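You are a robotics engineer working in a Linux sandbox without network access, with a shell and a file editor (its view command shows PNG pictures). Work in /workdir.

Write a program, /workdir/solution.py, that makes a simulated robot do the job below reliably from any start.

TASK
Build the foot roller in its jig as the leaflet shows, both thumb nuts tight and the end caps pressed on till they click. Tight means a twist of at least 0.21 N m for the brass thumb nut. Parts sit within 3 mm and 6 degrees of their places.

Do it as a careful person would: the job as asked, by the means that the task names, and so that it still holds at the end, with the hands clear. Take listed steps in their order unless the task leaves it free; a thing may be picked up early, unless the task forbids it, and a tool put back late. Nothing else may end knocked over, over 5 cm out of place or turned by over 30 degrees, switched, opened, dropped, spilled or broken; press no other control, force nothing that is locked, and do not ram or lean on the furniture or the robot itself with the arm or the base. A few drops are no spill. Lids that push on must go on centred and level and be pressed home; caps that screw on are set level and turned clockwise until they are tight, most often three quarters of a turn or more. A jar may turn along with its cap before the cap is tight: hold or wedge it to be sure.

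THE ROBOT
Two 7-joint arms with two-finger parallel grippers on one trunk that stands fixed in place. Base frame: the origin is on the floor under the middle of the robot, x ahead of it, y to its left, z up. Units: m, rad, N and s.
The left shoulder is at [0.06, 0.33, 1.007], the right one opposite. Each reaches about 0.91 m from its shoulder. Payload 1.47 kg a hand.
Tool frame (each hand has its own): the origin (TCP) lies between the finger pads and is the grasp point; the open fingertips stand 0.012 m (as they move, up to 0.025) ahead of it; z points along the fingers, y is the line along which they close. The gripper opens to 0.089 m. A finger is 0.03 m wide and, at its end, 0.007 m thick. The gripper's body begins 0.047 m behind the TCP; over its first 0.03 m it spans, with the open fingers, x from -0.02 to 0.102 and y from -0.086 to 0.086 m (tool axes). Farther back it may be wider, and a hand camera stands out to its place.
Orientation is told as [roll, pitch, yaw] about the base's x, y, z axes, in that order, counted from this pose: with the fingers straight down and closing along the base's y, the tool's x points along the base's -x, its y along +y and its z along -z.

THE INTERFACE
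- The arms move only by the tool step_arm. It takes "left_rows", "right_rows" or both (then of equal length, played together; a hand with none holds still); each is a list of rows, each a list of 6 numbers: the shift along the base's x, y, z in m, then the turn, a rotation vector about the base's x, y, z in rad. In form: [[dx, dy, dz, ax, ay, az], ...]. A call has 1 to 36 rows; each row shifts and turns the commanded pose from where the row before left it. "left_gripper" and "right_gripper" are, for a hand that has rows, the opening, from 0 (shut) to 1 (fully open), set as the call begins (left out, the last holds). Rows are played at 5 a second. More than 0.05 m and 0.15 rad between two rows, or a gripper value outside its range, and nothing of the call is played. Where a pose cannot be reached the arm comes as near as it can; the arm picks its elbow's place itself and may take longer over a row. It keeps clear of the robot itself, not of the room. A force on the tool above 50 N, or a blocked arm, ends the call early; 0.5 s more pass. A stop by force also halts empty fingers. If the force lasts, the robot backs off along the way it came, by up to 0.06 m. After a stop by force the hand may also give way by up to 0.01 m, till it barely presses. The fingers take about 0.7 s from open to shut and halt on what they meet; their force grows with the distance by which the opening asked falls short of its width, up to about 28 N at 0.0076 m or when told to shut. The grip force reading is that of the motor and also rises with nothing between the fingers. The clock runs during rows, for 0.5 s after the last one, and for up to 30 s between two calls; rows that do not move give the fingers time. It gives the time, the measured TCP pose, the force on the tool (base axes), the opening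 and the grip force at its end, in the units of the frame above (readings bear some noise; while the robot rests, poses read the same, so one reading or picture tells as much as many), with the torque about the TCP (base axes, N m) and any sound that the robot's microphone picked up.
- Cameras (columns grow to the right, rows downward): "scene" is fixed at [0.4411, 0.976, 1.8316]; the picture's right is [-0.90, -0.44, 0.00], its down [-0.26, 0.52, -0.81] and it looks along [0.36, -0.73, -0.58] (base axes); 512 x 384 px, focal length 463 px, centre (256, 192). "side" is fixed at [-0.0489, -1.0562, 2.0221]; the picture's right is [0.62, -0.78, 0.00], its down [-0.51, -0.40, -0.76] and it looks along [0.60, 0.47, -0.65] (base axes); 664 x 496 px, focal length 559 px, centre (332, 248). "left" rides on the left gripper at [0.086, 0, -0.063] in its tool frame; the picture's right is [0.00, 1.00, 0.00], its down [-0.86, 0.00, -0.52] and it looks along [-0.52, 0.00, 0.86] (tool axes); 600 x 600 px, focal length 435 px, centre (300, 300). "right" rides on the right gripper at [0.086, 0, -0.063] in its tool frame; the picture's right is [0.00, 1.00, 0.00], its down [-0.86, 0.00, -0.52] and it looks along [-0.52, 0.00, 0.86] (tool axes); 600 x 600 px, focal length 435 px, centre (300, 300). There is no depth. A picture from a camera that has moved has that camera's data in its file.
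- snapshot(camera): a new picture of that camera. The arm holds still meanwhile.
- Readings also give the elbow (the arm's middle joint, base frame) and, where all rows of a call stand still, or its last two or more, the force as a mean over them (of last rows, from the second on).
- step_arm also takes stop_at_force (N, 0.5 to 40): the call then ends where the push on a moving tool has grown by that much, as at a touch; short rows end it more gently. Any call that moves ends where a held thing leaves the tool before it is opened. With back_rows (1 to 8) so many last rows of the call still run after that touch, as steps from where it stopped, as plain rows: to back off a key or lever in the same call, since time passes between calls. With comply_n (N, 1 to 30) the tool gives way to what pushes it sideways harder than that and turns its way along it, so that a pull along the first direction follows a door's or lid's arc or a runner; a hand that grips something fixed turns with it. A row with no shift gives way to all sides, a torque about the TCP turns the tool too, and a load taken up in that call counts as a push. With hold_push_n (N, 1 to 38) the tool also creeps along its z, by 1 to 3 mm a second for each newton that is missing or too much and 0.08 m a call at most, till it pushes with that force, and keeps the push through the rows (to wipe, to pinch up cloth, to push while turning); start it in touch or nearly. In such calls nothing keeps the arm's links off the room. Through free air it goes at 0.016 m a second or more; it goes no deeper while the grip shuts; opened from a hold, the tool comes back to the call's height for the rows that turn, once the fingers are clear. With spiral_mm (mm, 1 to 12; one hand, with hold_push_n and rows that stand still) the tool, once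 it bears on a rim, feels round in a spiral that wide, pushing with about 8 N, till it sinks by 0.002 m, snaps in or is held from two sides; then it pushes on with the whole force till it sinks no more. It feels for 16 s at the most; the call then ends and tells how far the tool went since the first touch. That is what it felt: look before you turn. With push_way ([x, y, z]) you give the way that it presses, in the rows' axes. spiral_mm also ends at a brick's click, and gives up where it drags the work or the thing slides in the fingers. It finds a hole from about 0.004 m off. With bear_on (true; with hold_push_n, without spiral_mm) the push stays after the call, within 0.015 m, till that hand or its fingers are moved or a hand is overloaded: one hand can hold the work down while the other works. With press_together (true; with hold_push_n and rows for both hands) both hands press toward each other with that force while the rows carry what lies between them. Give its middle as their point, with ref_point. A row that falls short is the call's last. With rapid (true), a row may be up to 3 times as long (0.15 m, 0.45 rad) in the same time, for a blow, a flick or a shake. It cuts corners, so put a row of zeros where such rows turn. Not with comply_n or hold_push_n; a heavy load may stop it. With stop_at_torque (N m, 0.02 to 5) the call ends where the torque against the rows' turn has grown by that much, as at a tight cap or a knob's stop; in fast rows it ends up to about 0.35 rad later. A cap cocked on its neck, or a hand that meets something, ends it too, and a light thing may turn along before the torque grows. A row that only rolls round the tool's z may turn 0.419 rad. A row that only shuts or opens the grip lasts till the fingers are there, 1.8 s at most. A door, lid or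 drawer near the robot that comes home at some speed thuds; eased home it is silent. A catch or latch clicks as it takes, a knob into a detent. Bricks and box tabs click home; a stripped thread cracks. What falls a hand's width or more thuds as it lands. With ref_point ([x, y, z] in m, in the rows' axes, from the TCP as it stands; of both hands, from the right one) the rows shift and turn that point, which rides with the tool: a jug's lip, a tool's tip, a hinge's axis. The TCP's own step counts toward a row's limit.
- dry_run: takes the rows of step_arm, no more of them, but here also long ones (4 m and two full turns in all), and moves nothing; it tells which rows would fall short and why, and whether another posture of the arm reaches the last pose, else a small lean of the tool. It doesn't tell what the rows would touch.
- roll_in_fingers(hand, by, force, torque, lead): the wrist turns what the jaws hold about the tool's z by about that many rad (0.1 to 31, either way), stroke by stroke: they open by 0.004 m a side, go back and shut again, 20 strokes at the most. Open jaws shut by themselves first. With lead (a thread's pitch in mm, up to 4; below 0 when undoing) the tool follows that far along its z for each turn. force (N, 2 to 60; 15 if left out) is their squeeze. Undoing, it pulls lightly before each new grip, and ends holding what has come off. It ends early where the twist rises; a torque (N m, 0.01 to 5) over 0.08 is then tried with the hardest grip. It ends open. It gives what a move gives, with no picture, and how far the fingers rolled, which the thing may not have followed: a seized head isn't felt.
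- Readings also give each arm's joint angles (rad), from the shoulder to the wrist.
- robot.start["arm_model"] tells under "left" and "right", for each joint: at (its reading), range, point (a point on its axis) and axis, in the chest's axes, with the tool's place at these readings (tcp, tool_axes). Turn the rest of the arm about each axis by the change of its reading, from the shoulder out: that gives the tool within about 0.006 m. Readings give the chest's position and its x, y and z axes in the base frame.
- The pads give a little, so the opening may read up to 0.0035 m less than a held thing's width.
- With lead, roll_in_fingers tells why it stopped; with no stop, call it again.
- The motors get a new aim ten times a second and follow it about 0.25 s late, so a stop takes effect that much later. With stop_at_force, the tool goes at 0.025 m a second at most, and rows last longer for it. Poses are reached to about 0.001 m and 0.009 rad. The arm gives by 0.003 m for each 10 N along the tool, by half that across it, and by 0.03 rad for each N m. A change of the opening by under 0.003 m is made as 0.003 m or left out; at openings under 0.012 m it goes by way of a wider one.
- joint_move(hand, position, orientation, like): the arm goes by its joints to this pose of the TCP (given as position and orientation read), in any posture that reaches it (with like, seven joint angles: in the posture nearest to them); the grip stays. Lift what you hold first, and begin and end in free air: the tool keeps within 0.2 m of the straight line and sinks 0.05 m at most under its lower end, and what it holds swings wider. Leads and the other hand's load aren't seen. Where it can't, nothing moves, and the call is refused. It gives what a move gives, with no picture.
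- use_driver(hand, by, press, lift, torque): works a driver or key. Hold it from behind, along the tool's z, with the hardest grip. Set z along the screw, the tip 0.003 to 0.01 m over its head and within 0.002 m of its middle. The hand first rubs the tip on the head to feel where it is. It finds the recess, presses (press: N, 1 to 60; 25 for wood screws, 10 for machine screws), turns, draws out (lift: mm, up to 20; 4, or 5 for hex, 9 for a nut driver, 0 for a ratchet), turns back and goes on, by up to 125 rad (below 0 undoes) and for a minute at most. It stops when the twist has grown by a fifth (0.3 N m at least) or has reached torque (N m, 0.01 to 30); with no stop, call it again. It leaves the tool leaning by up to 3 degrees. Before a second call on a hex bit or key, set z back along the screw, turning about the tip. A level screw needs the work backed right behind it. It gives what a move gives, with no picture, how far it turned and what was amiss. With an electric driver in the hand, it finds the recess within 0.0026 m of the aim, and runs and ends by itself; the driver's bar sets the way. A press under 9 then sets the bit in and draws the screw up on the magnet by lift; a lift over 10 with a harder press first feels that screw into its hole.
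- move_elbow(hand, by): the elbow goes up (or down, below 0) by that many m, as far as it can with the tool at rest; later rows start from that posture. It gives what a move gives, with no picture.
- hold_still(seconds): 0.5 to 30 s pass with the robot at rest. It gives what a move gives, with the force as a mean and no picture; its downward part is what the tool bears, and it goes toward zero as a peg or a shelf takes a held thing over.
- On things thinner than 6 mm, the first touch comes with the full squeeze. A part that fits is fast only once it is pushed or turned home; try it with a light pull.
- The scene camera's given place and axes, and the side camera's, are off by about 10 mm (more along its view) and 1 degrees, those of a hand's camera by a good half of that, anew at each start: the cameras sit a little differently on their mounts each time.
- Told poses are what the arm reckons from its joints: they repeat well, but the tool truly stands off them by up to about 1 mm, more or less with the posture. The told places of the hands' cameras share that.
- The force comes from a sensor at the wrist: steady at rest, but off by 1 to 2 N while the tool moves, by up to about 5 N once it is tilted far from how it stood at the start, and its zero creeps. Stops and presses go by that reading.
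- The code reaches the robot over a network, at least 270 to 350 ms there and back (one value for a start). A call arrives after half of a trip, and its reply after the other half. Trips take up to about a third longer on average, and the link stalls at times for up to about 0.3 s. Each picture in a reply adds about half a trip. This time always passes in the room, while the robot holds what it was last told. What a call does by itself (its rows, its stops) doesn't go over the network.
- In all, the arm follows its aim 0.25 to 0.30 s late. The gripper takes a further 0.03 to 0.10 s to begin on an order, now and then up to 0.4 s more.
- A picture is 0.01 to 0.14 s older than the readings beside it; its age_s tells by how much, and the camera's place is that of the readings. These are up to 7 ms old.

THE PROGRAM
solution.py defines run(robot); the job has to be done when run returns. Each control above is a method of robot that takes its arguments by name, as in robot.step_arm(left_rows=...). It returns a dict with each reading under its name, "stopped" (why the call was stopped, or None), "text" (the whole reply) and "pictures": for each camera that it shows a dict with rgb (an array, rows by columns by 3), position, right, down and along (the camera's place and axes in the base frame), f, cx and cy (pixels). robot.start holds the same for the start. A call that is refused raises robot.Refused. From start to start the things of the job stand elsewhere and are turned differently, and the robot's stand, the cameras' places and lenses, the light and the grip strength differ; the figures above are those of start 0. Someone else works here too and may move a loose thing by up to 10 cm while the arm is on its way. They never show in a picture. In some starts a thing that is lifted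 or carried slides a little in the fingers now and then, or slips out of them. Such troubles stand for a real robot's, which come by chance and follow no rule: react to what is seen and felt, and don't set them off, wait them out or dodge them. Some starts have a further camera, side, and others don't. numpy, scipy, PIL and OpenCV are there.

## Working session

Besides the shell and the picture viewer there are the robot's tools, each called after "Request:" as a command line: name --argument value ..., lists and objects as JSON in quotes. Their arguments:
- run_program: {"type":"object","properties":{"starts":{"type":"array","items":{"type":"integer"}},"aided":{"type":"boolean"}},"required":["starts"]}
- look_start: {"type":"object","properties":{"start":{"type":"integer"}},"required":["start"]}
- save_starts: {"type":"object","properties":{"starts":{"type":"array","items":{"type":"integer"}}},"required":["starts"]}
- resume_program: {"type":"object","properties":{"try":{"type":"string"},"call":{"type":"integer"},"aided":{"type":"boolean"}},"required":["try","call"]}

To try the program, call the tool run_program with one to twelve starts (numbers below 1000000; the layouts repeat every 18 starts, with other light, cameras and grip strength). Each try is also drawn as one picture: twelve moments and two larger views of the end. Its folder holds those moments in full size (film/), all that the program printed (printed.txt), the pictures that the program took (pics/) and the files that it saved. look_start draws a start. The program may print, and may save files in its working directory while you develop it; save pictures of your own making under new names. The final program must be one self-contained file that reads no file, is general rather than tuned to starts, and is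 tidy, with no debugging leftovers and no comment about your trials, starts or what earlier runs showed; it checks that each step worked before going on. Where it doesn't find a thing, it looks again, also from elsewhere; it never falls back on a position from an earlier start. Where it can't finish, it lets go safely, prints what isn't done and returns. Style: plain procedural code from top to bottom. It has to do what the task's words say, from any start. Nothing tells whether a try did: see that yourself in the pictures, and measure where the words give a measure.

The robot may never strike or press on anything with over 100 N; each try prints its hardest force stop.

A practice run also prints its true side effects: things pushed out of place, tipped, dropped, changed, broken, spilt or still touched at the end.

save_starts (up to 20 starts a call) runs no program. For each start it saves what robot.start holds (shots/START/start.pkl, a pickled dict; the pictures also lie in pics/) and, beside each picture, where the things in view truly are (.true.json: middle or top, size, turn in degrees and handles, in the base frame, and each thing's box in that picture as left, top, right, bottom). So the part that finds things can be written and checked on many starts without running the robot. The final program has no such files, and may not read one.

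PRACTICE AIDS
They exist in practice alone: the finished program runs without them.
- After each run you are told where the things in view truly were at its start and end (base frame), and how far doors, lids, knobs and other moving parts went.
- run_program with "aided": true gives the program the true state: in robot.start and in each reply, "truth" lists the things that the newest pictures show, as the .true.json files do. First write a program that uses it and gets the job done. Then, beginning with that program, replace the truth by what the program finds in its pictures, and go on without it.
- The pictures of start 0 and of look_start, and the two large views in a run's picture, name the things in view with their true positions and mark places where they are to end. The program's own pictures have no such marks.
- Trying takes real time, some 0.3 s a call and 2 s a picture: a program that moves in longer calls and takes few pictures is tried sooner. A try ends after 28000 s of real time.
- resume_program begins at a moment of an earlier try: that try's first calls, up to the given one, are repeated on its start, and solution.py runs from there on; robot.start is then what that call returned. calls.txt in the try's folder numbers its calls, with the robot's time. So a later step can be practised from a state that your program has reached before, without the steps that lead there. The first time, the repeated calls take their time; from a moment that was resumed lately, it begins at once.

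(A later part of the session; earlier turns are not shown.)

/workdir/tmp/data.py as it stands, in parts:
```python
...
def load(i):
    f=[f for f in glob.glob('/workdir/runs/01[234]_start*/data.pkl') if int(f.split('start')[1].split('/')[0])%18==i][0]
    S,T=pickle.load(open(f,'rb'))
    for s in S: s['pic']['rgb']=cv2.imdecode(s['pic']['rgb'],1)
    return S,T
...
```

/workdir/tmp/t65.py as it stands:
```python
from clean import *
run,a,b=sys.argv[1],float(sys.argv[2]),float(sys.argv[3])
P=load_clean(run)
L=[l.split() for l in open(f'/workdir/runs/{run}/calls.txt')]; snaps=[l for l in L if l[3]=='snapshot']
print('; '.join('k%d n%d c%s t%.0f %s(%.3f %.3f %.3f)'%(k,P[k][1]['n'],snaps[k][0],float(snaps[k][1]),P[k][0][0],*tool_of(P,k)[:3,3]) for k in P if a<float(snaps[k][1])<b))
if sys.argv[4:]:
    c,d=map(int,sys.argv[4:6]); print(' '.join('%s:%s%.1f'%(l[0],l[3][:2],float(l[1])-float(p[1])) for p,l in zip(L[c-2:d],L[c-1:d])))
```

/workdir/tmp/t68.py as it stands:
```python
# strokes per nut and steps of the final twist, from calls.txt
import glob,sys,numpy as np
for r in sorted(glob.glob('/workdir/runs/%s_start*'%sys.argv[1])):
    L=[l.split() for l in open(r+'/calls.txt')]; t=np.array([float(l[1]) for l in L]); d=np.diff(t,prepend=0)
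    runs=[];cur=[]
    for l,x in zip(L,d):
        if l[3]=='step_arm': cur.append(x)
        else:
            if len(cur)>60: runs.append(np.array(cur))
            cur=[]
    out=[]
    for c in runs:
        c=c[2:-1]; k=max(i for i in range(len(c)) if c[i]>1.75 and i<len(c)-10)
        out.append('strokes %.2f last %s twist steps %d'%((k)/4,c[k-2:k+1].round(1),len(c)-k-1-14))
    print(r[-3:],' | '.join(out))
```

View /workdir/runs/036_start182/film.png

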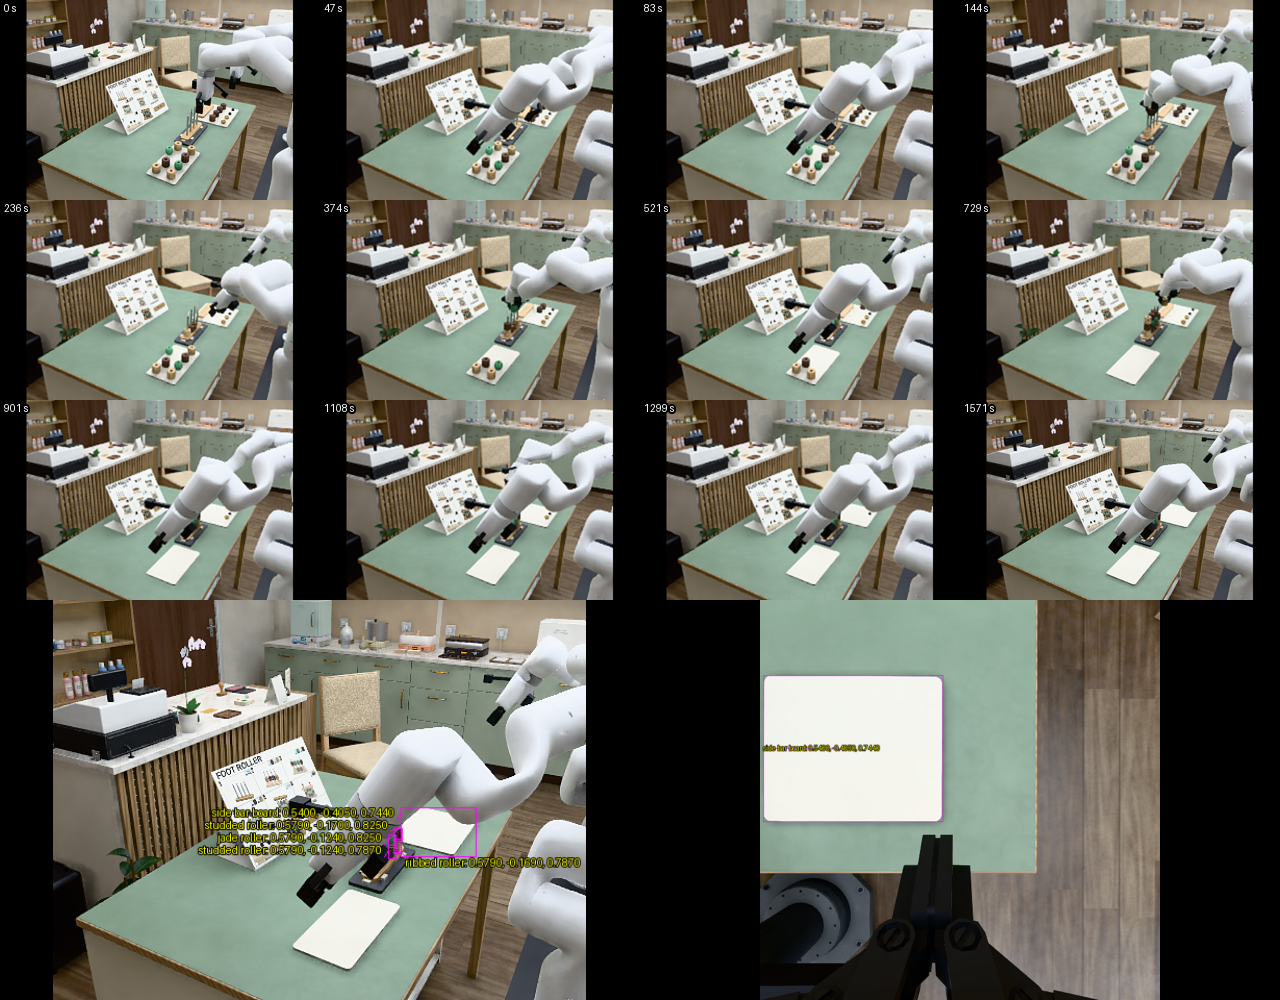

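```bash
cd /workdir && cat tmp/clean.py | head -40; cat > tmp/t69.py <<'EOF'
# looks at the plate (= a part went missing) in clean runs
import sys,glob,json,numpy as np
for r in sorted(glob.glob('/workdir/runs/%s_start*'%sys.argv[1])):
    J=[(f,json.load(open(f))) for f in sorted(glob.glob(r+'/pics/*_right.json'),key=lambda f:int(f.split('/')[-1].split('_')[0]))]
    L=[l.split() for l in open(r+'/calls.txt')]
    key=[k for k in J[0][1] if 'pos' in k][0]
    P=np.array([j[key] for f,j in J]); n=[int(f.split('/')[-1].split('_')[0]) for f,j in J]
    k=next(i for i in range(3,9) if P[i,2]<P[i-1,2]-.05 and n[i]>3)
    hits=[n[i] for i in range(k+1,len(P)) if np.linalg.norm(P[i]-P[k]+[.02,0,0])<.009]
    print(r[-3:],'calls',len(L),'pics',sum(l[3]=='snapshot' for l in L),'plate looks',hits)
EOF
python tmp/t69.py 036
```

```text
# loads the pictures of a run of the clean build and repeats its first survey
from rec import *
import json,os
def load_clean(run):
    P={}
    for f in sorted(glob.glob(f'/workdir/runs/{run}/pics/*.json'),key=lambda f:int(os.path.basename(f).split('_')[0])):
        n,h=os.path.basename(f)[:-5].split('_')[:2]
        if h in SIDE and int(n): 
            p={k:np.array(v) if isinstance(v,list) else v for k,v in json.load(open(f)).items()}; p['file']=f[:-4]+'png'; p['n']=int(n); P[len(P)]=(h,p)
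    state.update(reading={'chest position':[0,0,1.0067]},loose=[],built=[],**{n:np.zeros(MAP_SHAPE,np.uint8) for n in('table','tray','plate','leaflet')})
    for h,ks in (('right',(0,1,2)),('left',(3,4,5))):
        m,t,q=calibrate([pic(P,k) for k in ks]); state[h]=dict(mount=m,lookup=material_lookup(t),failed=[],table=t); state[h]['tool from camera']=np.linalg.inv(pose(CAMERA_AT+TOLD[h],CAMERA_AXES)); print(h,(m[:3,3]-CAMERA_AT)*1000,t,round(q,2))
    V=[view(P,k) for k in range(6)]
    state['jig']=[j for v in V if (j:=find_jig(v)) is not None][-1]; print(measure_rods(view(P,6),range(4),state['jig'],.022),state['jig'][:3,3])
    fill(state['tray'],jig_solids()[0],1); fill(state['plate'],jig_solids()[0],1)
    for v in V: extend_maps(v)
    for v in V: update_loose_parts(v)
    return P
def pic(P,k): return dict(P[k][1],rgb=cv2.imread(P[k][1]['file'])[...,::-1].copy())
def view(P,k,w=FULL_OPENING): return make_view(P[k][0],pic(P,k),w)
def tool_of(P,k):
    p=P[k][1]; return pose(p['position'],np.c_[p['right'],p['down'],p['along']])@state[P[k][0]]['tool from camera']
def both(P,k,w=FULL_OPENING,size=400): return np.vstack([cv2.resize(i,(size,size),interpolation=cv2.INTER_AREA) for i in (pic(P,k)['rgb'],COL[view(P,k,w)['material']])])
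TOLD={'left':np.array([-.75,.87,-.67])/1000,'right':np.array([1.1,.28,-1.07])/1000}
def idx(P,n): return next(k for k in P if P[k][1]['n']==n)
176 calls 791 pics 104 plate looks []Traceback (most recent call last):
  File "/workdir/tmp/t69.py", line 8, in <module>
    k=next(i for i in range(3,9) if P[i,2]<P[i-1,2]-.05 and n[i]>3)
StopIteration
```

View /workdir/runs/036_start182/pics/811_right.png

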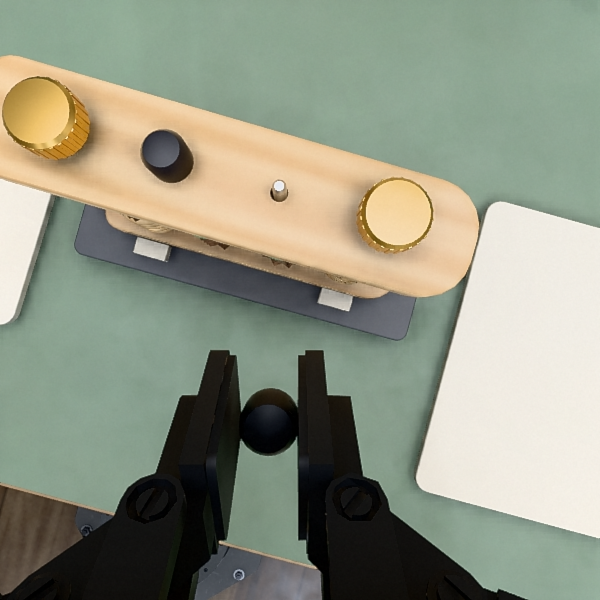

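```bash
cd /workdir && cat > tmp/t69.py <<'EOF'
# looks at the plate (= a part went missing) in clean runs
import sys,glob,json,numpy as np
for r in sorted(glob.glob('/workdir/runs/%s_start*'%sys.argv[1])):
    J=[(int(f.split('/')[-1].split('_')[0]),json.load(open(f))) for f in glob.glob(r+'/pics/*_right.json')]
    J=sorted([j for j in J if j[0]],key=lambda j:j[0])
    L=[l.split() for l in open(r+'/calls.txt')]
    P=np.array([j['position'] for n,j in J]); A=np.array([j['right'] for n,j in J]); n=[n for n,j in J]
    k=3
    hits=[n[i] for i in range(k+1,len(P)) if np.linalg.norm(P[i]-P[k]+[.02,0,0])<.02 and abs(A[i,0])<.02 and abs(J[i][1]['along'][2])>.995]
    print(r[-3:],'calls',len(L),'pics',sum(l[3]=='snapshot' for l in L),P[k].round(3),'plate looks',hits)
EOF
python tmp/t69.py 036
```

```text
176 calls 791 pics 104 [ 0.531 -0.106  1.095] plate looks []
177 calls 822 pics 120 [ 0.512 -0.511  1.209] plate looks []
178 calls 852 pics 117 [ 0.582 -0.153  1.095] plate looks []
179 calls 961 pics 154 [ 0.63  -0.05   1.095] plate looks [57, 217]
180 calls 822 pics 112 [ 0.689 -0.202  1.095] plate looks []
181 calls 869 pics 115 [ 0.689 -0.202  1.096] plate looks []
182 calls 782 pics 105 [ 0.532 -0.104  1.095] plate looks []
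183 calls 994 pics 149 [ 0.63  -0.164  1.094] plate looks [160, 194, 709, 954, 977]
184 calls 824 pics 110 [ 0.531 -0.198  1.094] plate looks []
185 calls 860 pics 123 [ 0.688 -0.003  1.095] plate looks [187]
186 calls 930 pics 131 [ 6.320e-01 -1.000e-03  1.094e+00] plate looks [169, 231, 274]
187 calls 787 pics 105 [ 0.581 -0.107  1.094] plate looks []
```

```bash
cd /workdir && python - <<'EOF'
import glob,cv2,numpy as np
H={179:[57,217],183:[160,194,709,954,977],185:[187],186:[169,231,274]}
I=[]
for s,hs in H.items():
    F=sorted([f for f in glob.glob(f'runs/036_start{s}/pics/*.png') if 'left' in f or 'right' in f],key=lambda f:int(f.split('/')[-1].split('_')[0]))
    for h in hs:
        k=next(i for i,f in enumerate(F) if f.endswith('/%03d_right.png'%h))
        for f in F[k-1:k+1]:
            im=cv2.resize(cv2.imread(f),(200,200),interpolation=cv2.INTER_AREA); cv2.putText(im,'%d %s'%(s,f.split('/')[-1][:5]),(3,14),0,.5,(0,0,255),1); I.append(im)
I+=[I[0]*0]*(-len(I)%6)
cv2.imwrite('tmp/a.png',np.vstack([np.hstack(I[k:k+6]) for k in range(0,len(I),6)]))
EOF
```

```text
(no output)
```

View /workdir/tmp/a.png

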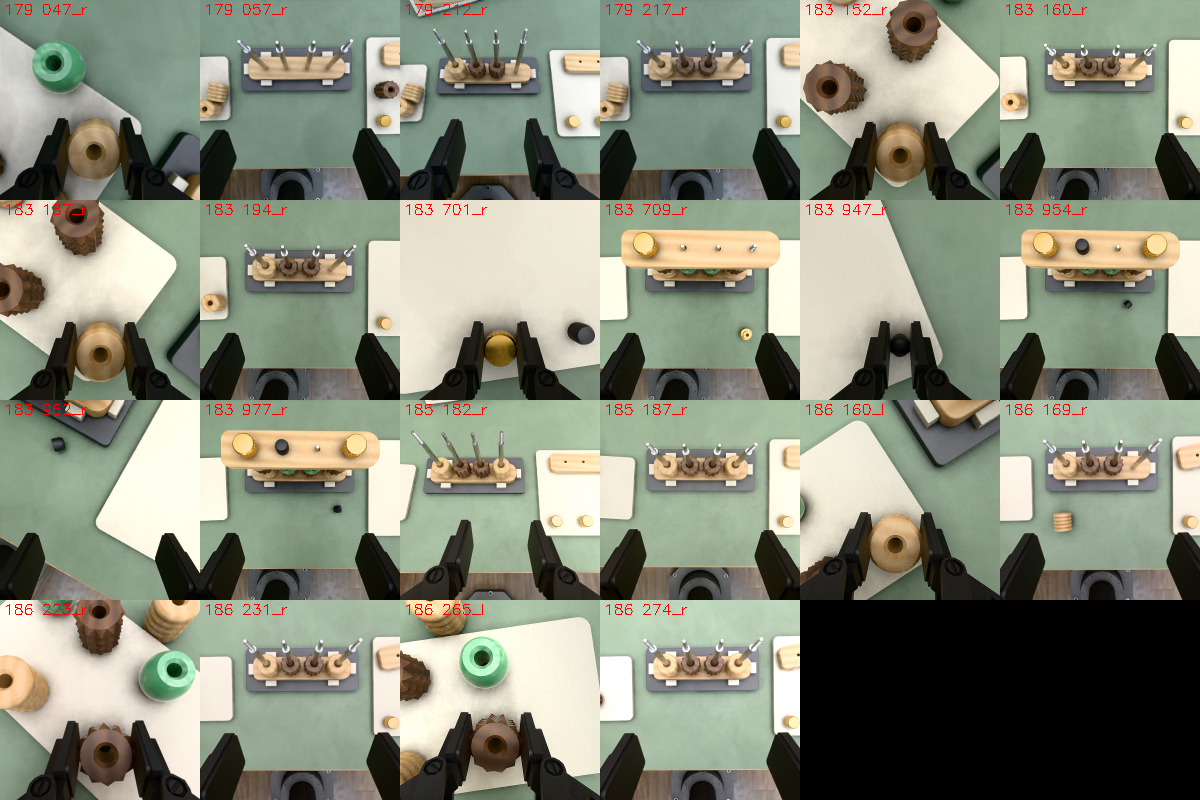

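```bash
cd /workdir; cmp solution.py tmp/sol_rev10_clean.py && echo same
```

```text
same
```

Request:
run_program --starts '[188,189,190,191,192,193,194,195,196,197,198,199]'

```text
start 188: the program ran to its end; ended at 1916 s after 970 calls; force stops 0; side effects: none; picture: runs/037_start188/film.png
truly, at the start (base frame, m): ribbed roller middle [0.652, 0.307, 0.768], turned -92.0 degrees; studded roller middle [0.806, 0.206, 0.759], turned 79.0 degrees; studded roller middle [0.678, -0.441, 0.768], turned -90.0 degrees; ribbed roller middle [0.645, 0.094, 0.768], turned -92.0 degrees; studded roller middle [0.678, -0.299, 0.768], turned -90.0 degrees; jade roller middle [0.65, 0.236, 0.768], turned -92.0 degrees; jade roller middle [0.723, 0.163, 0.768], turned -92.0 degrees; studded roller middle [0.672, -0.585, 0.759], turned -7.0 degrees; ribbed roller middle [0.728, 0.305, 0.768], turned -92.0 degrees; studded roller middle [0.678, -0.37, 0.768], turned -90.0 degrees; studded roller middle [0.647, 0.165, 0.768], turned -92.0 degrees; ribbed roller middle [0.743, 0.085, 0.768], turned -128.0 degrees; side bar middle [0.76, -0.405, 0.757], turned -90.0 degrees; brass thumb nut middle [0.608, -0.299, 0.758], turned 90.0 degrees; black end cap middle [0.608, -0.441, 0.757], turned 90.0 degrees; brass thumb nut middle [0.608, -0.37, 0.758], turned 90.0 degrees
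truly, at the end (base frame, m): ribbed roller middle [0.73, -0.169, 0.863], turned -146.0 degrees; studded roller middle [0.731, -0.078, 0.863], turned 65.0 degrees; studded roller middle [0.73, -0.169, 0.825], turned -14.0 degrees; ribbed roller middle [0.73, -0.17, 0.787], turned -80.0 degrees; studded roller middle [0.73, -0.077, 0.787], turned -82.0 degrees; jade roller middle [0.731, -0.123, 0.825], turned 70.0 degrees; jade roller middle [0.73, -0.078, 0.825], turned -135.0 degrees; studded roller middle [0.731, -0.123, 0.863], turned -7.0 degrees; ribbed roller middle [0.731, -0.031, 0.863], turned -155.0 degrees; studded roller middle [0.73, -0.124, 0.787], turned -66.0 degrees; studded roller middle [0.731, -0.031, 0.825], turned -101.0 degrees; ribbed roller middle [0.73, -0.031, 0.787], turned -91.0 degrees; side bar middle [0.731, -0.1, 0.893], turned -90.0 degrees; brass thumb nut middle [0.731, -0.031, 0.91], turned 114.0 degrees; brass thumb nut middle [0.73, -0.169, 0.91], turned 95.0 degrees
The foot roller is built.

start 189: the program ran to its end; ended at 1523 s after 794 calls; force stops 0; side effects: none; picture: runs/037_start189/film.png
truly, at the start (base frame, m): ribbed roller middle [0.575, 0.202, 0.768], turned -123.0 degrees; studded roller middle [0.682, 0.209, 0.768], turned 22.0 degrees; studded roller middle [0.628, -0.541, 0.768], turned -90.0 degrees; ribbed roller middle [0.602, -0.002, 0.768], turned -90.0 degrees; studded roller middle [0.628, -0.399, 0.768], turned -90.0 degrees; jade roller middle [0.602, 0.14, 0.768], turned -90.0 degrees; jade roller middle [0.678, 0.069, 0.768], turned -90.0 degrees; studded roller middle [0.612, -0.629, 0.768], turned 175.0 degrees; ribbed roller middle [0.743, 0.081,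 0.759], turned -93.0 degrees; studded roller middle [0.628, -0.47, 0.768], turned -90.0 degrees; studded roller middle [0.602, 0.069, 0.768], turned -90.0 degrees; ribbed roller middle [0.706, -0.013, 0.768], turned 54.0 degrees; side bar middle [0.71, -0.505, 0.757], turned -90.0 degrees; brass thumb nut middle [0.558, -0.399, 0.758], turned 90.0 degrees; black end cap middle [0.558, -0.541, 0.757], turned 90.0 degrees; brass thumb nut middle [0.558, -0.47, 0.758], turned 90.0 degrees
truly, at the end (base frame, m): ribbed roller middle [0.679, -0.269, 0.863], turned 140.0 degrees; studded roller middle [0.68, -0.178, 0.863], turned -22.0 degrees; studded roller middle [0.679, -0.27, 0.825], turned -121.0 degrees; ribbed roller middle [0.68, -0.27, 0.787], turned 179.0 degrees; studded roller middle [0.681, -0.177, 0.787], turned -52.0 degrees; jade roller middle [0.68, -0.223, 0.825], turned -103.0 degrees; jade roller middle [0.68, -0.177, 0.825], turned -65.0 degrees; studded roller middle [0.68, -0.224, 0.863], turned -96.0 degrees; ribbed roller middle [0.681, -0.131, 0.863], turned -132.0 degrees; studded roller middle [0.68, -0.223, 0.787], turned 24.0 degrees; studded roller middle [0.68, -0.132, 0.825], turned -74.0 degrees; ribbed roller middle [0.681, -0.131, 0.787], turned 93.0 degrees; side bar middle [0.68, -0.201, 0.893], turned -91.0 degrees; brass thumb nut middle [0.68, -0.131, 0.91], turned 109.0 degrees; black end cap middle [0.68, -0.177, 0.909], turned 129.0 degrees; brass thumb nut middle [0.68, -0.269, 0.91], turned 103.0 degrees
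The foot roller is built.

start 190: the program ran to its end; ended at 1738 s after 847 calls; force stops 0; side effects: none; picture: runs/037_start190/film.png
truly, at the start (base frame, m): ribbed roller middle [0.615, 0.411, 0.768], turned -95.0 degrees; studded roller middle [0.684, 0.334, 0.768], turned -95.0 degrees; studded roller middle [0.625, -0.329, 0.768], turned 60.0 degrees; ribbed roller middle [0.595, 0.199, 0.768], turned -95.0 degrees; studded roller middle [0.628, -0.199, 0.768], turned -90.0 degrees; jade roller middle [0.618, 0.352, 0.768], turned 98.0 degrees; jade roller middle [0.748, 0.254, 0.759], turned -74.0 degrees; studded roller middle [0.614, -0.401, 0.768], turned 176.0 degrees; ribbed roller middle [0.703, 0.414, 0.768], turned 26.0 degrees; studded roller middle [0.628, -0.27, 0.768], turned -90.0 degrees; studded roller middle [0.602, 0.27, 0.768], turned -95.0 degrees; ribbed roller middle [0.67, 0.192, 0.768], turned -95.0 degrees; side bar middle [0.71, -0.305, 0.757], turned -90.0 degrees; brass thumb nut middle [0.558, -0.199, 0.758], turned 90.0 degrees; black end cap middle [0.558, -0.341, 0.757], turned 90.0 degrees; brass thumb nut middle [0.558, -0.27, 0.758], turned 90.0 degrees
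truly, at the end (base frame, m): ribbed roller middle [0.68, -0.069, 0.863], turned -141.0 degrees; studded roller middle [0.68, 0.023, 0.863], turned -157.0 degrees; studded roller middle [0.679, -0.069, 0.825], turned 97.0 degrees; ribbed roller middle [0.68, -0.07, 0.787], turned -102.0 degrees; studded roller middle [0.679, 0.023, 0.787], turned -75.0 degrees; jade roller middle [0.68, -0.023, 0.825], turned 76.0 degrees; jade roller middle [0.679, 0.023, 0.825], turned -153.0 degrees; studded roller middle [0.679, -0.023, 0.863], turned -115.0 degrees; ribbed roller middle [0.68, 0.068, 0.863], turned -41.0 degrees; studded roller middle [0.68, -0.023, 0.787], turned -50.0 degrees; studded roller middle [0.68, 0.068, 0.825], turned -153.0 degrees; ribbed roller middle [0.68, 0.069, 0.787], turned -135.0 degrees; side bar middle [0.68, 0.001, 0.893], turned -90.0 degrees; brass thumb nut middle [0.679, 0.069, 0.91], turned 106.0 degrees; black end cap middle [0.68, 0.023, 0.909], turned 123.0 degrees; brass thumb nut middle [0.68, -0.069, 0.91], turned 85.0 degrees
The foot roller is built.

start 191: the program ran to its end; ended at 1613 s after 805 calls; force stops 0; side effects: none; picture: runs/037_start191/film.png
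truly, at the start (base frame, m): ribbed roller middle [0.602, 0.211, 0.768], turned -90.0 degrees; studded roller middle [0.678, 0.14, 0.768], turned -90.0 degrees; studded roller middle [0.642, -0.554, 0.768], turned 176.0 degrees; ribbed roller middle [0.602, -0.002, 0.768], turned -90.0 degrees; studded roller middle [0.628, -0.399, 0.768], turned -90.0 degrees; jade roller middle [0.602, 0.14, 0.768], turned -90.0 degrees; jade roller middle [0.678, 0.069, 0.768], turned -90.0 degrees; studded roller middle [0.628, -0.612, 0.768], turned -90.0 degrees; ribbed roller middle [0.734, 0.219, 0.763], turned 100.0 degrees; studded roller middle [0.628, -0.47, 0.768], turned -90.0 degrees; studded roller middle [0.602, 0.069, 0.768], turned -90.0 degrees; ribbed roller middle [0.697, -0.009, 0.768], turned -123.0 degrees; side bar middle [0.71, -0.505, 0.757], turned -90.0 degrees; brass thumb nut middle [0.558, -0.399, 0.758], turned 90.0 degrees; black end cap middle [0.558, -0.541, 0.757], turned 90.0 degrees; brass thumb nut middle [0.558, -0.47, 0.758], turned 90.0 degrees
truly, at the end (base frame, m): ribbed roller middle [0.68, -0.269, 0.863], turned 169.0 degrees; studded roller middle [0.68, -0.177, 0.863], turned -71.0 degrees; studded roller middle [0.681, -0.27, 0.825], turned 76.0 degrees; ribbed roller middle [0.68, -0.27, 0.787], turned 171.0 degrees; studded roller middle [0.68, -0.178, 0.787], turned 27.0 degrees; jade roller middle [0.68, -0.224, 0.825], turned -81.0 degrees; jade roller middle [0.681, -0.178, 0.825], turned -81.0 degrees; studded roller middle [0.681, -0.223, 0.863], turned -12.0 degrees; ribbed roller middle [0.68, -0.132, 0.863], turned 56.0 degrees; studded roller middle [0.681, -0.223, 0.787], turned -19.0 degrees; studded roller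 middle [0.68, -0.131, 0.825], turned -81.0 degrees; ribbed roller middle [0.681, -0.131, 0.787], turned -98.0 degrees; side bar middle [0.68, -0.2, 0.893], turned -90.0 degrees; brass thumb nut middle [0.68, -0.132, 0.91], turned 105.0 degrees; black end cap middle [0.68, -0.178, 0.909], turned 126.0 degrees; brass thumb nut middle [0.68, -0.27, 0.91], turned 107.0 degrees
The foot roller is built.

start 192: the program ran to its end; ended at 1703 s after 849 calls; force stops 0; side effects: none; picture: runs/037_start192/film.png
truly, at the start (base frame, m): ribbed roller middle [0.746, 0.253, 0.759], turned -117.0 degrees; studded roller middle [0.67, 0.278, 0.768], turned -91.0 degrees; studded roller middle [0.628, -0.391, 0.768], turned -90.0 degrees; ribbed roller middle [0.591, 0.137, 0.768], turned -91.0 degrees; studded roller middle [0.628, -0.249, 0.768], turned -90.0 degrees; jade roller middle [0.594, 0.279, 0.768], turned -91.0 degrees; jade roller middle [0.655, 0.211, 0.768], turned 84.0 degrees; studded roller middle [0.628, -0.462, 0.768], turned -90.0 degrees; ribbed roller middle [0.573, 0.335, 0.768], turned -15.0 degrees; studded roller middle [0.628, -0.32, 0.768], turned -90.0 degrees; studded roller middle [0.733, 0.371, 0.759], turned 170.0 degrees; ribbed roller middle [0.667, 0.136, 0.768], turned -91.0 degrees; side bar middle [0.71, -0.355, 0.757], turned -90.0 degrees; brass thumb nut middle [0.558, -0.249, 0.758], turned 90.0 degrees; black end cap middle [0.558, -0.391, 0.757], turned 90.0 degrees; brass thumb nut middle [0.558, -0.32, 0.758], turned 90.0 degrees
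truly, at the end (base frame, m): ribbed roller middle [0.68, 0.019, 0.863], turned -171.0 degrees; studded roller middle [0.68, 0.018, 0.825], turned -178.0 degrees; studded roller middle [0.679, -0.12, 0.825], turned -14.0 degrees; ribbed roller middle [0.679, -0.119, 0.787], turned -107.0 degrees; studded roller middle [0.68, -0.028, 0.787], turned -103.0 degrees; jade roller middle [0.68, -0.073, 0.825], turned -100.0 degrees; jade roller middle [0.681, -0.028, 0.825], turned 33.0 degrees; studded roller middle [0.68, -0.074, 0.863], turned -92.0 degrees; ribbed roller middle [0.679, -0.119, 0.863], turned -59.0 degrees; studded roller middle [0.68, -0.073, 0.787], turned -61.0 degrees; studded roller middle [0.681, -0.028, 0.863], turned 109.0 degrees; ribbed roller middle [0.681, 0.019, 0.787], turned -82.0 degrees; side bar middle [0.68, -0.05, 0.893], turned -90.0 degrees; brass thumb nut middle [0.681, 0.019, 0.91], turned 85.0 degrees; black end cap middle [0.68, -0.027, 0.909], turned 130.0 degrees; brass thumb nut middle [0.679, -0.119, 0.91], turned 108.0 degrees
The foot roller is built.

start 193: the program ran to its end; ended at 1553 s after 781 calls; force stops 0; side effects: none; picture: runs/037_start193/film.png
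truly, at the start (base frame, m): ribbed roller middle [0.615, 0.353, 0.768], turned -93.0 degrees; studded roller middle [0.714, 0.277, 0.768], turned -91.0 degrees; studded roller middle [0.628, -0.391, 0.768], turned -90.0 degrees; ribbed roller middle [0.604, 0.141, 0.768], turned -93.0 degrees; studded roller middle [0.628, -0.249, 0.768], turned -90.0 degrees; jade roller middle [0.611, 0.282, 0.768], turned -93.0 degrees; jade roller middle [0.703, 0.211, 0.768], turned 110.0 degrees; studded roller middle [0.628, -0.462, 0.768], turned -90.0 degrees; ribbed roller middle [0.714, 0.338, 0.768], turned 55.0 degrees; studded roller middle [0.628, -0.32, 0.768], turned -90.0 degrees; studded roller middle [0.607, 0.211, 0.768], turned -93.0 degrees; ribbed roller middle [0.679, 0.136, 0.768], turned -93.0 degrees; side bar middle [0.71, -0.355, 0.757], turned -90.0 degrees; brass thumb nut middle [0.558, -0.249, 0.758], turned 90.0 degrees; black end cap middle [0.558, -0.391, 0.757], turned 90.0 degrees; brass thumb nut middle [0.558, -0.32, 0.758], turned 90.0 degrees
truly, at the end (base frame, m): ribbed roller middle [0.679, -0.12, 0.863], turned -143.0 degrees; studded roller middle [0.68, -0.028, 0.863], turned -139.0 degrees; studded roller middle [0.68, -0.119, 0.825], turned -60.0 degrees; ribbed roller middle [0.679, -0.12, 0.787], turned -98.0 degrees; studded roller middle [0.679, -0.028, 0.787], turned -64.0 degrees; jade roller middle [0.679, -0.074, 0.825], turned -123.0 degrees; jade roller middle [0.68, -0.028, 0.825], turned 104.0 degrees; studded roller middle [0.679, -0.073, 0.863], turned -13.0 degrees; ribbed roller middle [0.679, 0.018, 0.863], turned 61.0 degrees; studded roller middle [0.679, -0.074, 0.787], turned -69.0 degrees; studded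 roller middle [0.68, 0.018, 0.825], turned -105.0 degrees; ribbed roller middle [0.68, 0.018, 0.787], turned -94.0 degrees; side bar middle [0.68, -0.051, 0.893], turned -90.0 degrees; brass thumb nut middle [0.68, 0.018, 0.91], turned 87.0 degrees; black end cap middle [0.68, -0.028, 0.909], turned 128.0 degrees; brass thumb nut middle [0.679, -0.12, 0.91], turned 92.0 degrees
The foot roller is built.

start 194: the program ran to its end; ended at 1566 s after 783 calls; force stops 0; side effects: none; picture: runs/037_start194/film.png
truly, at the start (base frame, m): ribbed roller middle [0.459, 0.303, 0.764], turned -171.0 degrees; studded roller middle [0.604, 0.238, 0.768], turned 159.0 degrees; studded roller middle [0.505, -0.438, 0.768], turned -117.0 degrees; ribbed roller middle [0.51, 0.098, 0.768], turned -90.0 degrees; studded roller middle [0.528, -0.299, 0.768], turned -90.0 degrees; jade roller middle [0.532, 0.281, 0.768], turned -36.0 degrees; jade roller middle [0.614, 0.167, 0.768], turned 47.0 degrees; studded roller middle [0.515, -0.584, 0.759], turned -173.0 degrees; ribbed roller middle [0.62, 0.322, 0.768], turned -75.0 degrees; studded roller middle [0.528, -0.37, 0.768], turned -90.0 degrees; studded roller middle [0.51, 0.169, 0.768], turned -90.0 degrees; ribbed roller middle [0.586, 0.098, 0.768], turned -90.0 degrees; side bar middle [0.614, -0.464, 0.757], turned -106.0 degrees; brass thumb nut middle [0.458, -0.299, 0.758], turned 90.0 degrees; black end cap middle [0.437, -0.421, 0.757], turned 111.0 degrees; brass thumb nut middle [0.458, -0.37, 0.758], turned 90.0 degrees
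truly, at the end (base frame, m): ribbed roller middle [0.58, -0.031, 0.863], turned 170.0 degrees; studded roller middle [0.58, -0.077, 0.863], turned 111.0 degrees; studded roller middle [0.581, -0.169, 0.825], turned -42.0 degrees; ribbed roller middle [0.58, -0.17, 0.787], turned -94.0 degrees; studded roller middle [0.58, -0.077, 0.787], turned -98.0 degrees; jade roller middle [0.58, -0.123, 0.825], turned -101.0 degrees; jade roller middle [0.58, -0.077, 0.825], turned 22.0 degrees; studded roller middle [0.58, -0.123, 0.863], turned -72.0 degrees; ribbed roller middle [0.581, -0.169, 0.863], turned -109.0 degrees; studded roller middle [0.58, -0.123, 0.787], turned -55.0 degrees; studded roller middle [0.58, -0.032, 0.825], turned -108.0 degrees; ribbed roller middle [0.58, -0.031, 0.787], turned -86.0 degrees; side bar middle [0.58, -0.1, 0.893], turned -89.0 degrees; brass thumb nut middle [0.58, -0.031, 0.91], turned 102.0 degrees; brass thumb nut middle [0.58, -0.169, 0.91], turned 94.0 degrees; side bar board middle [0.54, -0.405, 0.744], turned -90.0 degrees
The foot roller is built.

start 195: the program ran to its end; ended at 1021 s after 548 calls; force stops 0; side effects: none; picture: runs/037_start195/film.png
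truly, at the start (base frame, m): ribbed roller middle [0.652, 0.361, 0.768], turned -90.0 degrees; studded roller middle [0.746, 0.29, 0.768], turned -12.0 degrees; studded roller middle [0.678, -0.391, 0.768], turned -90.0 degrees; ribbed roller middle [0.652, 0.148, 0.768], turned -90.0 degrees; studded roller middle [0.678, -0.249, 0.768], turned -90.0 degrees; jade roller middle [0.662, 0.294, 0.768], turned -19.0 degrees; jade roller middle [0.715, 0.209, 0.768], turned 167.0 degrees; studded roller middle [0.678, -0.462, 0.768], turned -90.0 degrees; ribbed roller middle [0.728, 0.361, 0.768], turned -90.0 degrees; studded roller middle [0.678, -0.32, 0.768], turned -90.0 degrees; studded roller middle [0.652, 0.219, 0.768], turned -90.0 degrees; ribbed roller middle [0.728, 0.148, 0.768], turned -90.0 degrees; side bar middle [0.774, -0.331, 0.757], turned 104.0 degrees; brass thumb nut middle [0.608, -0.249, 0.758], turned 90.0 degrees; black end cap middle [0.608, -0.391, 0.757], turned 90.0 degrees; brass thumb nut middle [0.608, -0.32, 0.758], turned 90.0 degrees
truly, at the end (base frame, m): ribbed roller middle [0.73, -0.119, 0.863], turned -144.0 degrees; studded roller middle [0.73, -0.027, 0.863], turned -60.0 degrees; studded roller middle [0.73, -0.119, 0.825], turned 43.0 degrees; ribbed roller middle [0.73, -0.119, 0.787], turned -91.0 degrees; studded roller middle [0.731, -0.027, 0.787], turned -58.0 degrees; jade roller middle [0.731, -0.073, 0.825], turned 8.0 degrees; jade roller middle [0.73, -0.027, 0.825], turned 127.0 degrees; studded roller middle [0.73, -0.072, 0.863], turned 20.0 degrees; ribbed roller middle [0.73, 0.019, 0.863], turned -102.0 degrees; studded roller middle [0.73, -0.073, 0.787], turned -53.0 degrees; studded roller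 middle [0.73, 0.019, 0.825], turned -143.0 degrees; ribbed roller middle [0.73, 0.019, 0.787], turned -85.0 degrees; side bar middle [0.774, -0.331, 0.757], turned 104.0 degrees; brass thumb nut middle [0.608, -0.249, 0.758], turned 90.0 degrees; black end cap middle [0.608, -0.391, 0.757], turned 90.0 degrees; brass thumb nut middle [0.608, -0.32, 0.758], turned 90.0 degrees
Stopped because no loose side bar is found. Not done: side bar, left thumb nut, right thumb nut, left end cap, right end cap.

start 196: the program ran to its end; ended at 1805 s after 909 calls; force stops 0; side effects: none; picture: runs/037_start196/film.png
truly, at the start (base frame, m): ribbed roller middle [0.552, 0.261, 0.768], turned -90.0 degrees; studded roller middle [0.706, 0.173, 0.759], turned 85.0 degrees; studded roller middle [0.578, -0.491, 0.768], turned -90.0 degrees; ribbed roller middle [0.552, 0.048, 0.768], turned -90.0 degrees; studded roller middle [0.578, -0.349, 0.768], turned -90.0 degrees; jade roller middle [0.552, 0.19, 0.768], turned -90.0 degrees; jade roller middle [0.628, 0.119, 0.768], turned -90.0 degrees; studded roller middle [0.578, -0.562, 0.768], turned -90.0 degrees; ribbed roller middle [0.628, 0.261, 0.768], turned -90.0 degrees; studded roller middle [0.578, -0.42, 0.768], turned -90.0 degrees; studded roller middle [0.552, 0.119, 0.768], turned -90.0 degrees; ribbed roller middle [0.628, 0.048, 0.768], turned -90.0 degrees; side bar middle [0.66, -0.455, 0.757], turned -90.0 degrees; brass thumb nut middle [0.508, -0.349, 0.758], turned 90.0 degrees; black end cap middle [0.5, -0.521, 0.757], turned -157.0 degrees; brass thumb nut middle [0.508, -0.42, 0.758], turned 90.0 degrees
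truly, at the end (base frame, m): ribbed roller middle [0.629, -0.22, 0.863], turned -57.0 degrees; studded roller middle [0.63, -0.128, 0.863], turned -20.0 degrees; studded roller middle [0.629, -0.219, 0.825], turned 118.0 degrees; ribbed roller middle [0.63, -0.22, 0.787], turned -95.0 degrees; studded roller middle [0.63, -0.128, 0.787], turned -60.0 degrees; jade roller middle [0.63, -0.173, 0.825], turned -107.0 degrees; jade roller middle [0.63, -0.128, 0.825], turned -128.0 degrees; studded roller middle [0.63, -0.174, 0.863], turned -11.0 degrees; ribbed roller middle [0.63, -0.082, 0.863], turned -142.0 degrees; studded roller middle [0.63, -0.173, 0.787], turned 13.0 degrees; studded roller middle [0.63, -0.081, 0.825], turned -94.0 degrees; ribbed roller middle [0.63, -0.082, 0.787], turned -55.0 degrees; side bar middle [0.63, -0.15, 0.893], turned -90.0 degrees; brass thumb nut middle [0.63, -0.082, 0.91], turned 132.0 degrees; black end cap middle [0.63, -0.128, 0.909], turned -91.0 degrees; brass thumb nut middle [0.63, -0.22, 0.91], turned 95.0 degrees
The foot roller is built.

start 197: the program ran to its end; ended at 1654 s after 825 calls; force stops 0; side effects: none; picture: runs/037_start197/film.png
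truly, at the start (base frame, m): ribbed roller middle [0.58, 0.348, 0.768], turned 107.0 degrees; studded roller middle [0.685, 0.293, 0.768], turned -36.0 degrees; studded roller middle [0.628, -0.391, 0.768], turned -90.0 degrees; ribbed roller middle [0.599, 0.143, 0.768], turned -89.0 degrees; studded roller middle [0.628, -0.249, 0.768], turned -90.0 degrees; jade roller middle [0.596, 0.285, 0.768], turned -89.0 degrees; jade roller middle [0.709, 0.202, 0.768], turned 92.0 degrees; studded roller middle [0.614, -0.535, 0.759], turned -2.0 degrees; ribbed roller middle [0.683, 0.361, 0.768], turned 2.0 degrees; studded roller middle [0.628, -0.32, 0.768], turned -90.0 degrees; studded roller middle [0.598, 0.214, 0.768], turned -89.0 degrees; ribbed roller middle [0.675, 0.145, 0.768], turned -89.0 degrees; side bar middle [0.71, -0.355, 0.757], turned -90.0 degrees; brass thumb nut middle [0.558, -0.249, 0.758], turned 90.0 degrees; black end cap middle [0.558, -0.391, 0.757], turned 90.0 degrees; brass thumb nut middle [0.558, -0.32, 0.758], turned 90.0 degrees
truly, at the end (base frame, m): ribbed roller middle [0.682, -0.119, 0.863], turned 62.0 degrees; studded roller middle [0.681, -0.027, 0.863], turned -89.0 degrees; studded roller middle [0.681, -0.119, 0.825], turned -26.0 degrees; ribbed roller middle [0.681, -0.119, 0.787], turned -94.0 degrees; studded roller middle [0.681, -0.027, 0.787], turned -38.0 degrees; jade roller middle [0.681, -0.073, 0.825], turned -103.0 degrees; jade roller middle [0.681, -0.027, 0.825], turned 52.0 degrees; studded roller middle [0.681, -0.073, 0.863], turned -160.0 degrees; ribbed roller middle [0.68, 0.019, 0.863], turned -101.0 degrees; studded roller middle [0.682, -0.073, 0.787], turned -62.0 degrees; studded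 roller middle [0.681, 0.02, 0.825], turned -98.0 degrees; ribbed roller middle [0.681, 0.019, 0.787], turned -74.0 degrees; side bar middle [0.681, -0.049, 0.893], turned -90.0 degrees; brass thumb nut middle [0.681, 0.019, 0.91], turned 103.0 degrees; black end cap middle [0.681, -0.027, 0.909], turned 124.0 degrees; brass thumb nut middle [0.681, -0.119, 0.91], turned 116.0 degrees
The foot roller is built.

start 198: the program ran to its end; ended at 576 s after 313 calls; force stops 0; side effects: none; picture: runs/037_start198/film.png
truly, at the start (base frame, m): ribbed roller middle [0.648, 0.2, 0.768], turned -81.0 degrees; studded roller middle [0.734, 0.142, 0.768], turned -81.0 degrees; studded roller middle [0.678, -0.541, 0.768], turned -90.0 degrees; ribbed roller middle [0.682, -0.01, 0.768], turned -81.0 degrees; studded roller middle [0.678, -0.399, 0.768], turned -90.0 degrees; jade roller middle [0.628, 0.129, 0.768], turned -135.0 degrees; jade roller middle [0.764, 0.068, 0.768], turned -168.0 degrees; studded roller middle [0.678, -0.612, 0.768], turned -90.0 degrees; ribbed roller middle [0.705, 0.201, 0.768], turned 94.0 degrees; studded roller middle [0.678, -0.47, 0.768], turned -90.0 degrees; studded roller middle [0.671, 0.06, 0.768], turned -81.0 degrees; ribbed roller middle [0.757, 0.002, 0.768], turned -81.0 degrees; side bar middle [0.76, -0.505, 0.757], turned -90.0 degrees; brass thumb nut middle [0.608, -0.399, 0.758], turned 90.0 degrees; black end cap middle [0.587, -0.522, 0.757], turned 134.0 degrees; brass thumb nut middle [0.608, -0.47, 0.758], turned 90.0 degrees
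truly, at the end (base frame, m): ribbed roller middle [0.648, 0.2, 0.768], turned -81.0 degrees; studded roller middle [0.734, 0.142, 0.768], turned -81.0 degrees; studded roller middle [0.678, -0.541, 0.768], turned -90.0 degrees; ribbed roller middle [0.73, -0.131, 0.787], turned -48.0 degrees; studded roller middle [0.731, -0.177, 0.787], turned -57.0 degrees; jade roller middle [0.73, -0.177, 0.825], turned -124.0 degrees; jade roller middle [0.954, -0.071, 0.759], turned -139.0 degrees; studded roller middle [0.678, -0.612, 0.768], turned -90.0 degrees; ribbed roller middle [0.705, 0.201, 0.768], turned 94.0 degrees; studded roller middle [0.73, -0.223, 0.787], turned 23.0 degrees; studded roller middle [0.73, -0.131, 0.825], turned -53.0 degrees; ribbed roller middle [0.731, -0.269, 0.787], turned -64.0 degrees; side bar middle [0.76, -0.505, 0.757], turned -90.0 degrees; brass thumb nut middle [0.608, -0.399, 0.758], turned 90.0 degrees; black end cap middle [0.587, -0.522, 0.757], turned 134.0 degrees; brass thumb nut middle [0.608, -0.47, 0.758], turned 90.0 degrees
Stopped because no loose jade roller is found. Not done: second layer of rollers, third layer of rollers, side bar, left thumb nut, right thumb nut, left end cap, right end cap.

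start 199: the program ran to its end; ended at 1522 s after 799 calls; force stops 0; side effects: none; picture: runs/037_start199/film.png
truly, at the start (base frame, m): ribbed roller middle [0.652, 0.211, 0.768], turned -90.0 degrees; studded roller middle [0.728, 0.14, 0.768], turned -90.0 degrees; studded roller middle [0.678, -0.541, 0.768], turned -90.0 degrees; ribbed roller middle [0.652, -0.002, 0.768], turned -90.0 degrees; studded roller middle [0.678, -0.399, 0.768], turned -90.0 degrees; jade roller middle [0.652, 0.14, 0.768], turned -90.0 degrees; jade roller middle [0.796, 0.09, 0.759], turned 103.0 degrees; studded roller middle [0.657, -0.611, 0.768], turned -168.0 degrees; ribbed roller middle [0.751, 0.197, 0.768], turned -177.0 degrees; studded roller middle [0.678, -0.47, 0.768], turned -90.0 degrees; studded roller middle [0.652, 0.069, 0.768], turned -90.0 degrees; ribbed roller middle [0.728, -0.002, 0.768], turned -90.0 degrees; side bar middle [0.76, -0.505, 0.757], turned -90.0 degrees; brass thumb nut middle [0.608, -0.399, 0.758], turned 90.0 degrees; black end cap middle [0.611, -0.523, 0.757], turned -103.0 degrees; brass thumb nut middle [0.608, -0.47, 0.758], turned 90.0 degrees
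truly, at the end (base frame, m): ribbed roller middle [0.732, -0.269, 0.863], turned 170.0 degrees; studded roller middle [0.731, -0.178, 0.863], turned -67.0 degrees; studded roller middle [0.731, -0.27, 0.825], turned -108.0 degrees; ribbed roller middle [0.731, -0.269, 0.787], turned -141.0 degrees; studded roller middle [0.731, -0.178, 0.787], turned -64.0 degrees; jade roller middle [0.732, -0.223, 0.825], turned -70.0 degrees; jade roller middle [0.731, -0.178, 0.825], turned 63.0 degrees; studded roller middle [0.732, -0.224, 0.863], turned -81.0 degrees; ribbed roller middle [0.731, -0.131, 0.863], turned 109.0 degrees; studded roller middle [0.732, -0.224, 0.787], turned 32.0 degrees; studded roller middle [0.731, -0.132, 0.825], turned -109.0 degrees; ribbed roller middle [0.731, -0.132, 0.787], turned -54.0 degrees; side bar middle [0.731, -0.201, 0.893], turned -90.0 degrees; brass thumb nut middle [0.731, -0.132, 0.91], turned 97.0 degrees; brass thumb nut middle [0.731, -0.27, 0.91], turned 136.0 degrees
The foot roller is built.
```

```bash
cd /workdir; cd tmp && cat rec.py | head -30; cat show.py; python t65.py 037_start195 0 60; python t65.py 037_start195 820 1100
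```

```text
from dev import *
import glob
def load_rec(run):
    state['reading']={'chest position':[0,0,1.0067]}
    R,st=pickle.load(open(f'/workdir/runs/{run}/rec.pkl','rb')); state.update(st)
    import re
    for h,l in zip(('right','left'),[l for l in open(f'/workdir/runs/{run}/log.txt') if ' calibrate ' in l][:2]):
        state[h]['lookup']=material_lookup(np.array(re.findall(r'\[([^]]*)\]',l)[1].split(),float))
    P={r[1]:r for r in R if r[0]=='pic'}
    for h in SIDE:
        if 'offset' in state[h] and 'tool from camera' not in st[h]:
            c=[p for p in P.values() if p[2]==h][-1][5][:3,:3].T@state[h]['offset']
            state[h]['tool from camera']=np.linalg.inv(pose(CAMERA_AT+c,CAMERA_AXES))
    state['jig']=P[max(P)][6] if P[max(P)][6] is not None else np.eye(4); state['built']=[]; state['plate']=np.zeros(MAP_SHAPE,np.uint8); fill(state['plate'],jig_solids()[0],1)
    return R,P,run
def shot(D,n):
    r=D[1][n]; p=dict(r[3])
    p['rgb']=cv2.imdecode(p['rgb'],1) if p.get('rgb') is not None else cv2.imread(f'/workdir/runs/{D[2]}/p{n:03d}.png')
    return dict(pic=p,view=make_view(r[2],p,r[4]),hand=r[2],tool=r[5],jig=r[6],built=r[7],loose=r[8],width=r[4],truth=r[9])
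def runs(*pre): return [p.split('/')[-2] for q in pre for p in sorted(glob.glob(f'/workdir/runs/{q}_*/rec.pkl'))]
COL=np.array([(0,160,0),(255,255,255),(0,0,0),(255,200,120),(120,60,0),(0,255,200),(255,255,0),(90,90,255)],np.uint8)
def crop(s,kind,frames,size=160,mat=True,half=None):
    v=s['view']; c=project(v['camera'],v['focal'],frames[0][:3,3]); h=half or int(2.2*max(SIZE[kind][0],.11 if kind=='bar' else 0)*435/np.linalg.norm(v['camera'][:3,3]-frames[0][:3,3]))//(2 if kind=='bar' else 1)
    k=size/(2*h); M=np.array([[k,0,-k*(c[0]-h)],[0,k,-k*(c[1]-h)]]); out=[]
    for im in [s['pic']['rgb']]+([COL[v['material']]] if mat else []):
        o=cv2.warpAffine(im,M,(size,size))
        for F,col in zip(frames,[(255,0,0),(0,0,255),(255,0,255)]):
            px=project(v['camera'],v['focal'],apply(F,outer_points(kind)))@M[:,:2].T+M[:,2]
            if im is not s['pic']['rgb'] or not mat: cv2.polylines(o,[(cv2.convexHull(px.astype(np.float32))*16).astype(np.int32)],True,col,1,cv2.LINE_AA,4)
        out.append(o)
import cv2,numpy as np,glob,sys
size,n=int(sys.argv[1]),int(sys.argv[2]); I=[]
for a in sys.argv[3:]:
    if 'start' in a: run=a; continue
    im=cv2.resize(cv2.imread(glob.glob(f'/workdir/runs/{run}/pics/{int(a):03d}_*.png')[0]),(size,size),interpolation=cv2.INTER_AREA); cv2.putText(im,a,(3,14),0,.5,(0,0,255),1); I.append(im)
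I+=[I[0]*0]*(-len(I)%n)
cv2.imwrite('/workdir/tmp/a.png',np.vstack([np.hstack(I[k:k+n]) for k in range(0,len(I),n)]))
right [0.976 2.201 5.199] [210. 244. 213.] 0.71
left [-4.492  3.27   3.745] [170. 195. 170.] 0.77
True [ 0.73  -0.049  0.   ]
k0 n5 c4 t8 r(0.570 -0.550 1.080); k1 n7 c6 t11 r(0.570 -0.351 1.080); k2 n10 c8 t14 r(0.571 -0.151 1.080); k3 n15 c12 t23 l(0.570 0.350 1.080); k4 n18 c14 t26 l(0.570 0.151 1.080); k5 n20 c16 t28 l(0.570 -0.018 1.080); k6 n25 c20 t39 r(0.641 -0.039 0.995); k7 n32 c25 t51 l(0.669 0.268 0.996); k8 n37 c29 t58 l(0.616 0.075 0.995)
right [0.976 2.201 5.199] [210. 244. 213.] 0.71
left [-4.492  3.27   3.745] [170. 195. 170.] 0.77
True [ 0.73  -0.049  0.   ]
k87 n493 c431 t824 r(0.530 0.040 0.995); k88 n497 c435 t829 r(0.565 -0.157 0.995); k89 n502 c440 t839 r(0.606 -0.048 0.829); k90 n506 c444 t846 r(0.604 -0.049 0.779); k91 n509 c447 t851 r(0.688 -0.143 0.972); k92 n518 c455 t870 r(0.560 -0.073 0.995); k93 n523 c460 t879 l(0.558 0.457 0.995); k94 n527 c464 t886 l(0.568 0.258 0.996); k95 n532 c469 t894 l(0.648 0.362 0.837); k96 n536 c473 t901 l(0.648 0.361 0.787); k97 n539 c476 t909 l(0.670 -0.060 0.971); k98 n547 c483 t925 l(0.560 -0.119 0.995); k99 n553 c489 t937 r(0.620 -0.049 0.996); k100 n557 c493 t943 r(0.570 -0.550 1.080); k101 n559 c495 t945 r(0.570 -0.349 1.080); k102 n561 c497 t948 r(0.570 -0.150 1.080); k103 n565 c501 t957 l(0.569 0.350 1.080); k104 n568 c503 t960 l(0.569 0.151 1.080); k105 n570 c505 t962 l(0.570 -0.019 1.080); k106 n574 c509 t971 r(0.469 -0.510 1.110); k107 n576 c511 t974 r(0.470 -0.310 1.110); k108 n578 c513 t978 r(0.470 -0.110 1.110); k109 n582 c517 t985 l(0.470 0.390 1.110); k110 n584 c519 t989 l(0.470 0.190 1.110); k111 n586 c521 t991 l(0.470 0.020 1.110); k112 n590 c525 t999 r(0.631 -0.600 1.080); k113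 n592 c527 t1002 r(0.630 -0.400 1.080); k114 n594 c529 t1004 r(0.630 -0.200 1.080); k115 n599 c533 t1011 l(0.630 0.299 1.080); k116 n601 c535 t1014 l(0.630 0.100 1.080); k117 n603 c537 t1016 l(0.630 -0.070 1.080)
```

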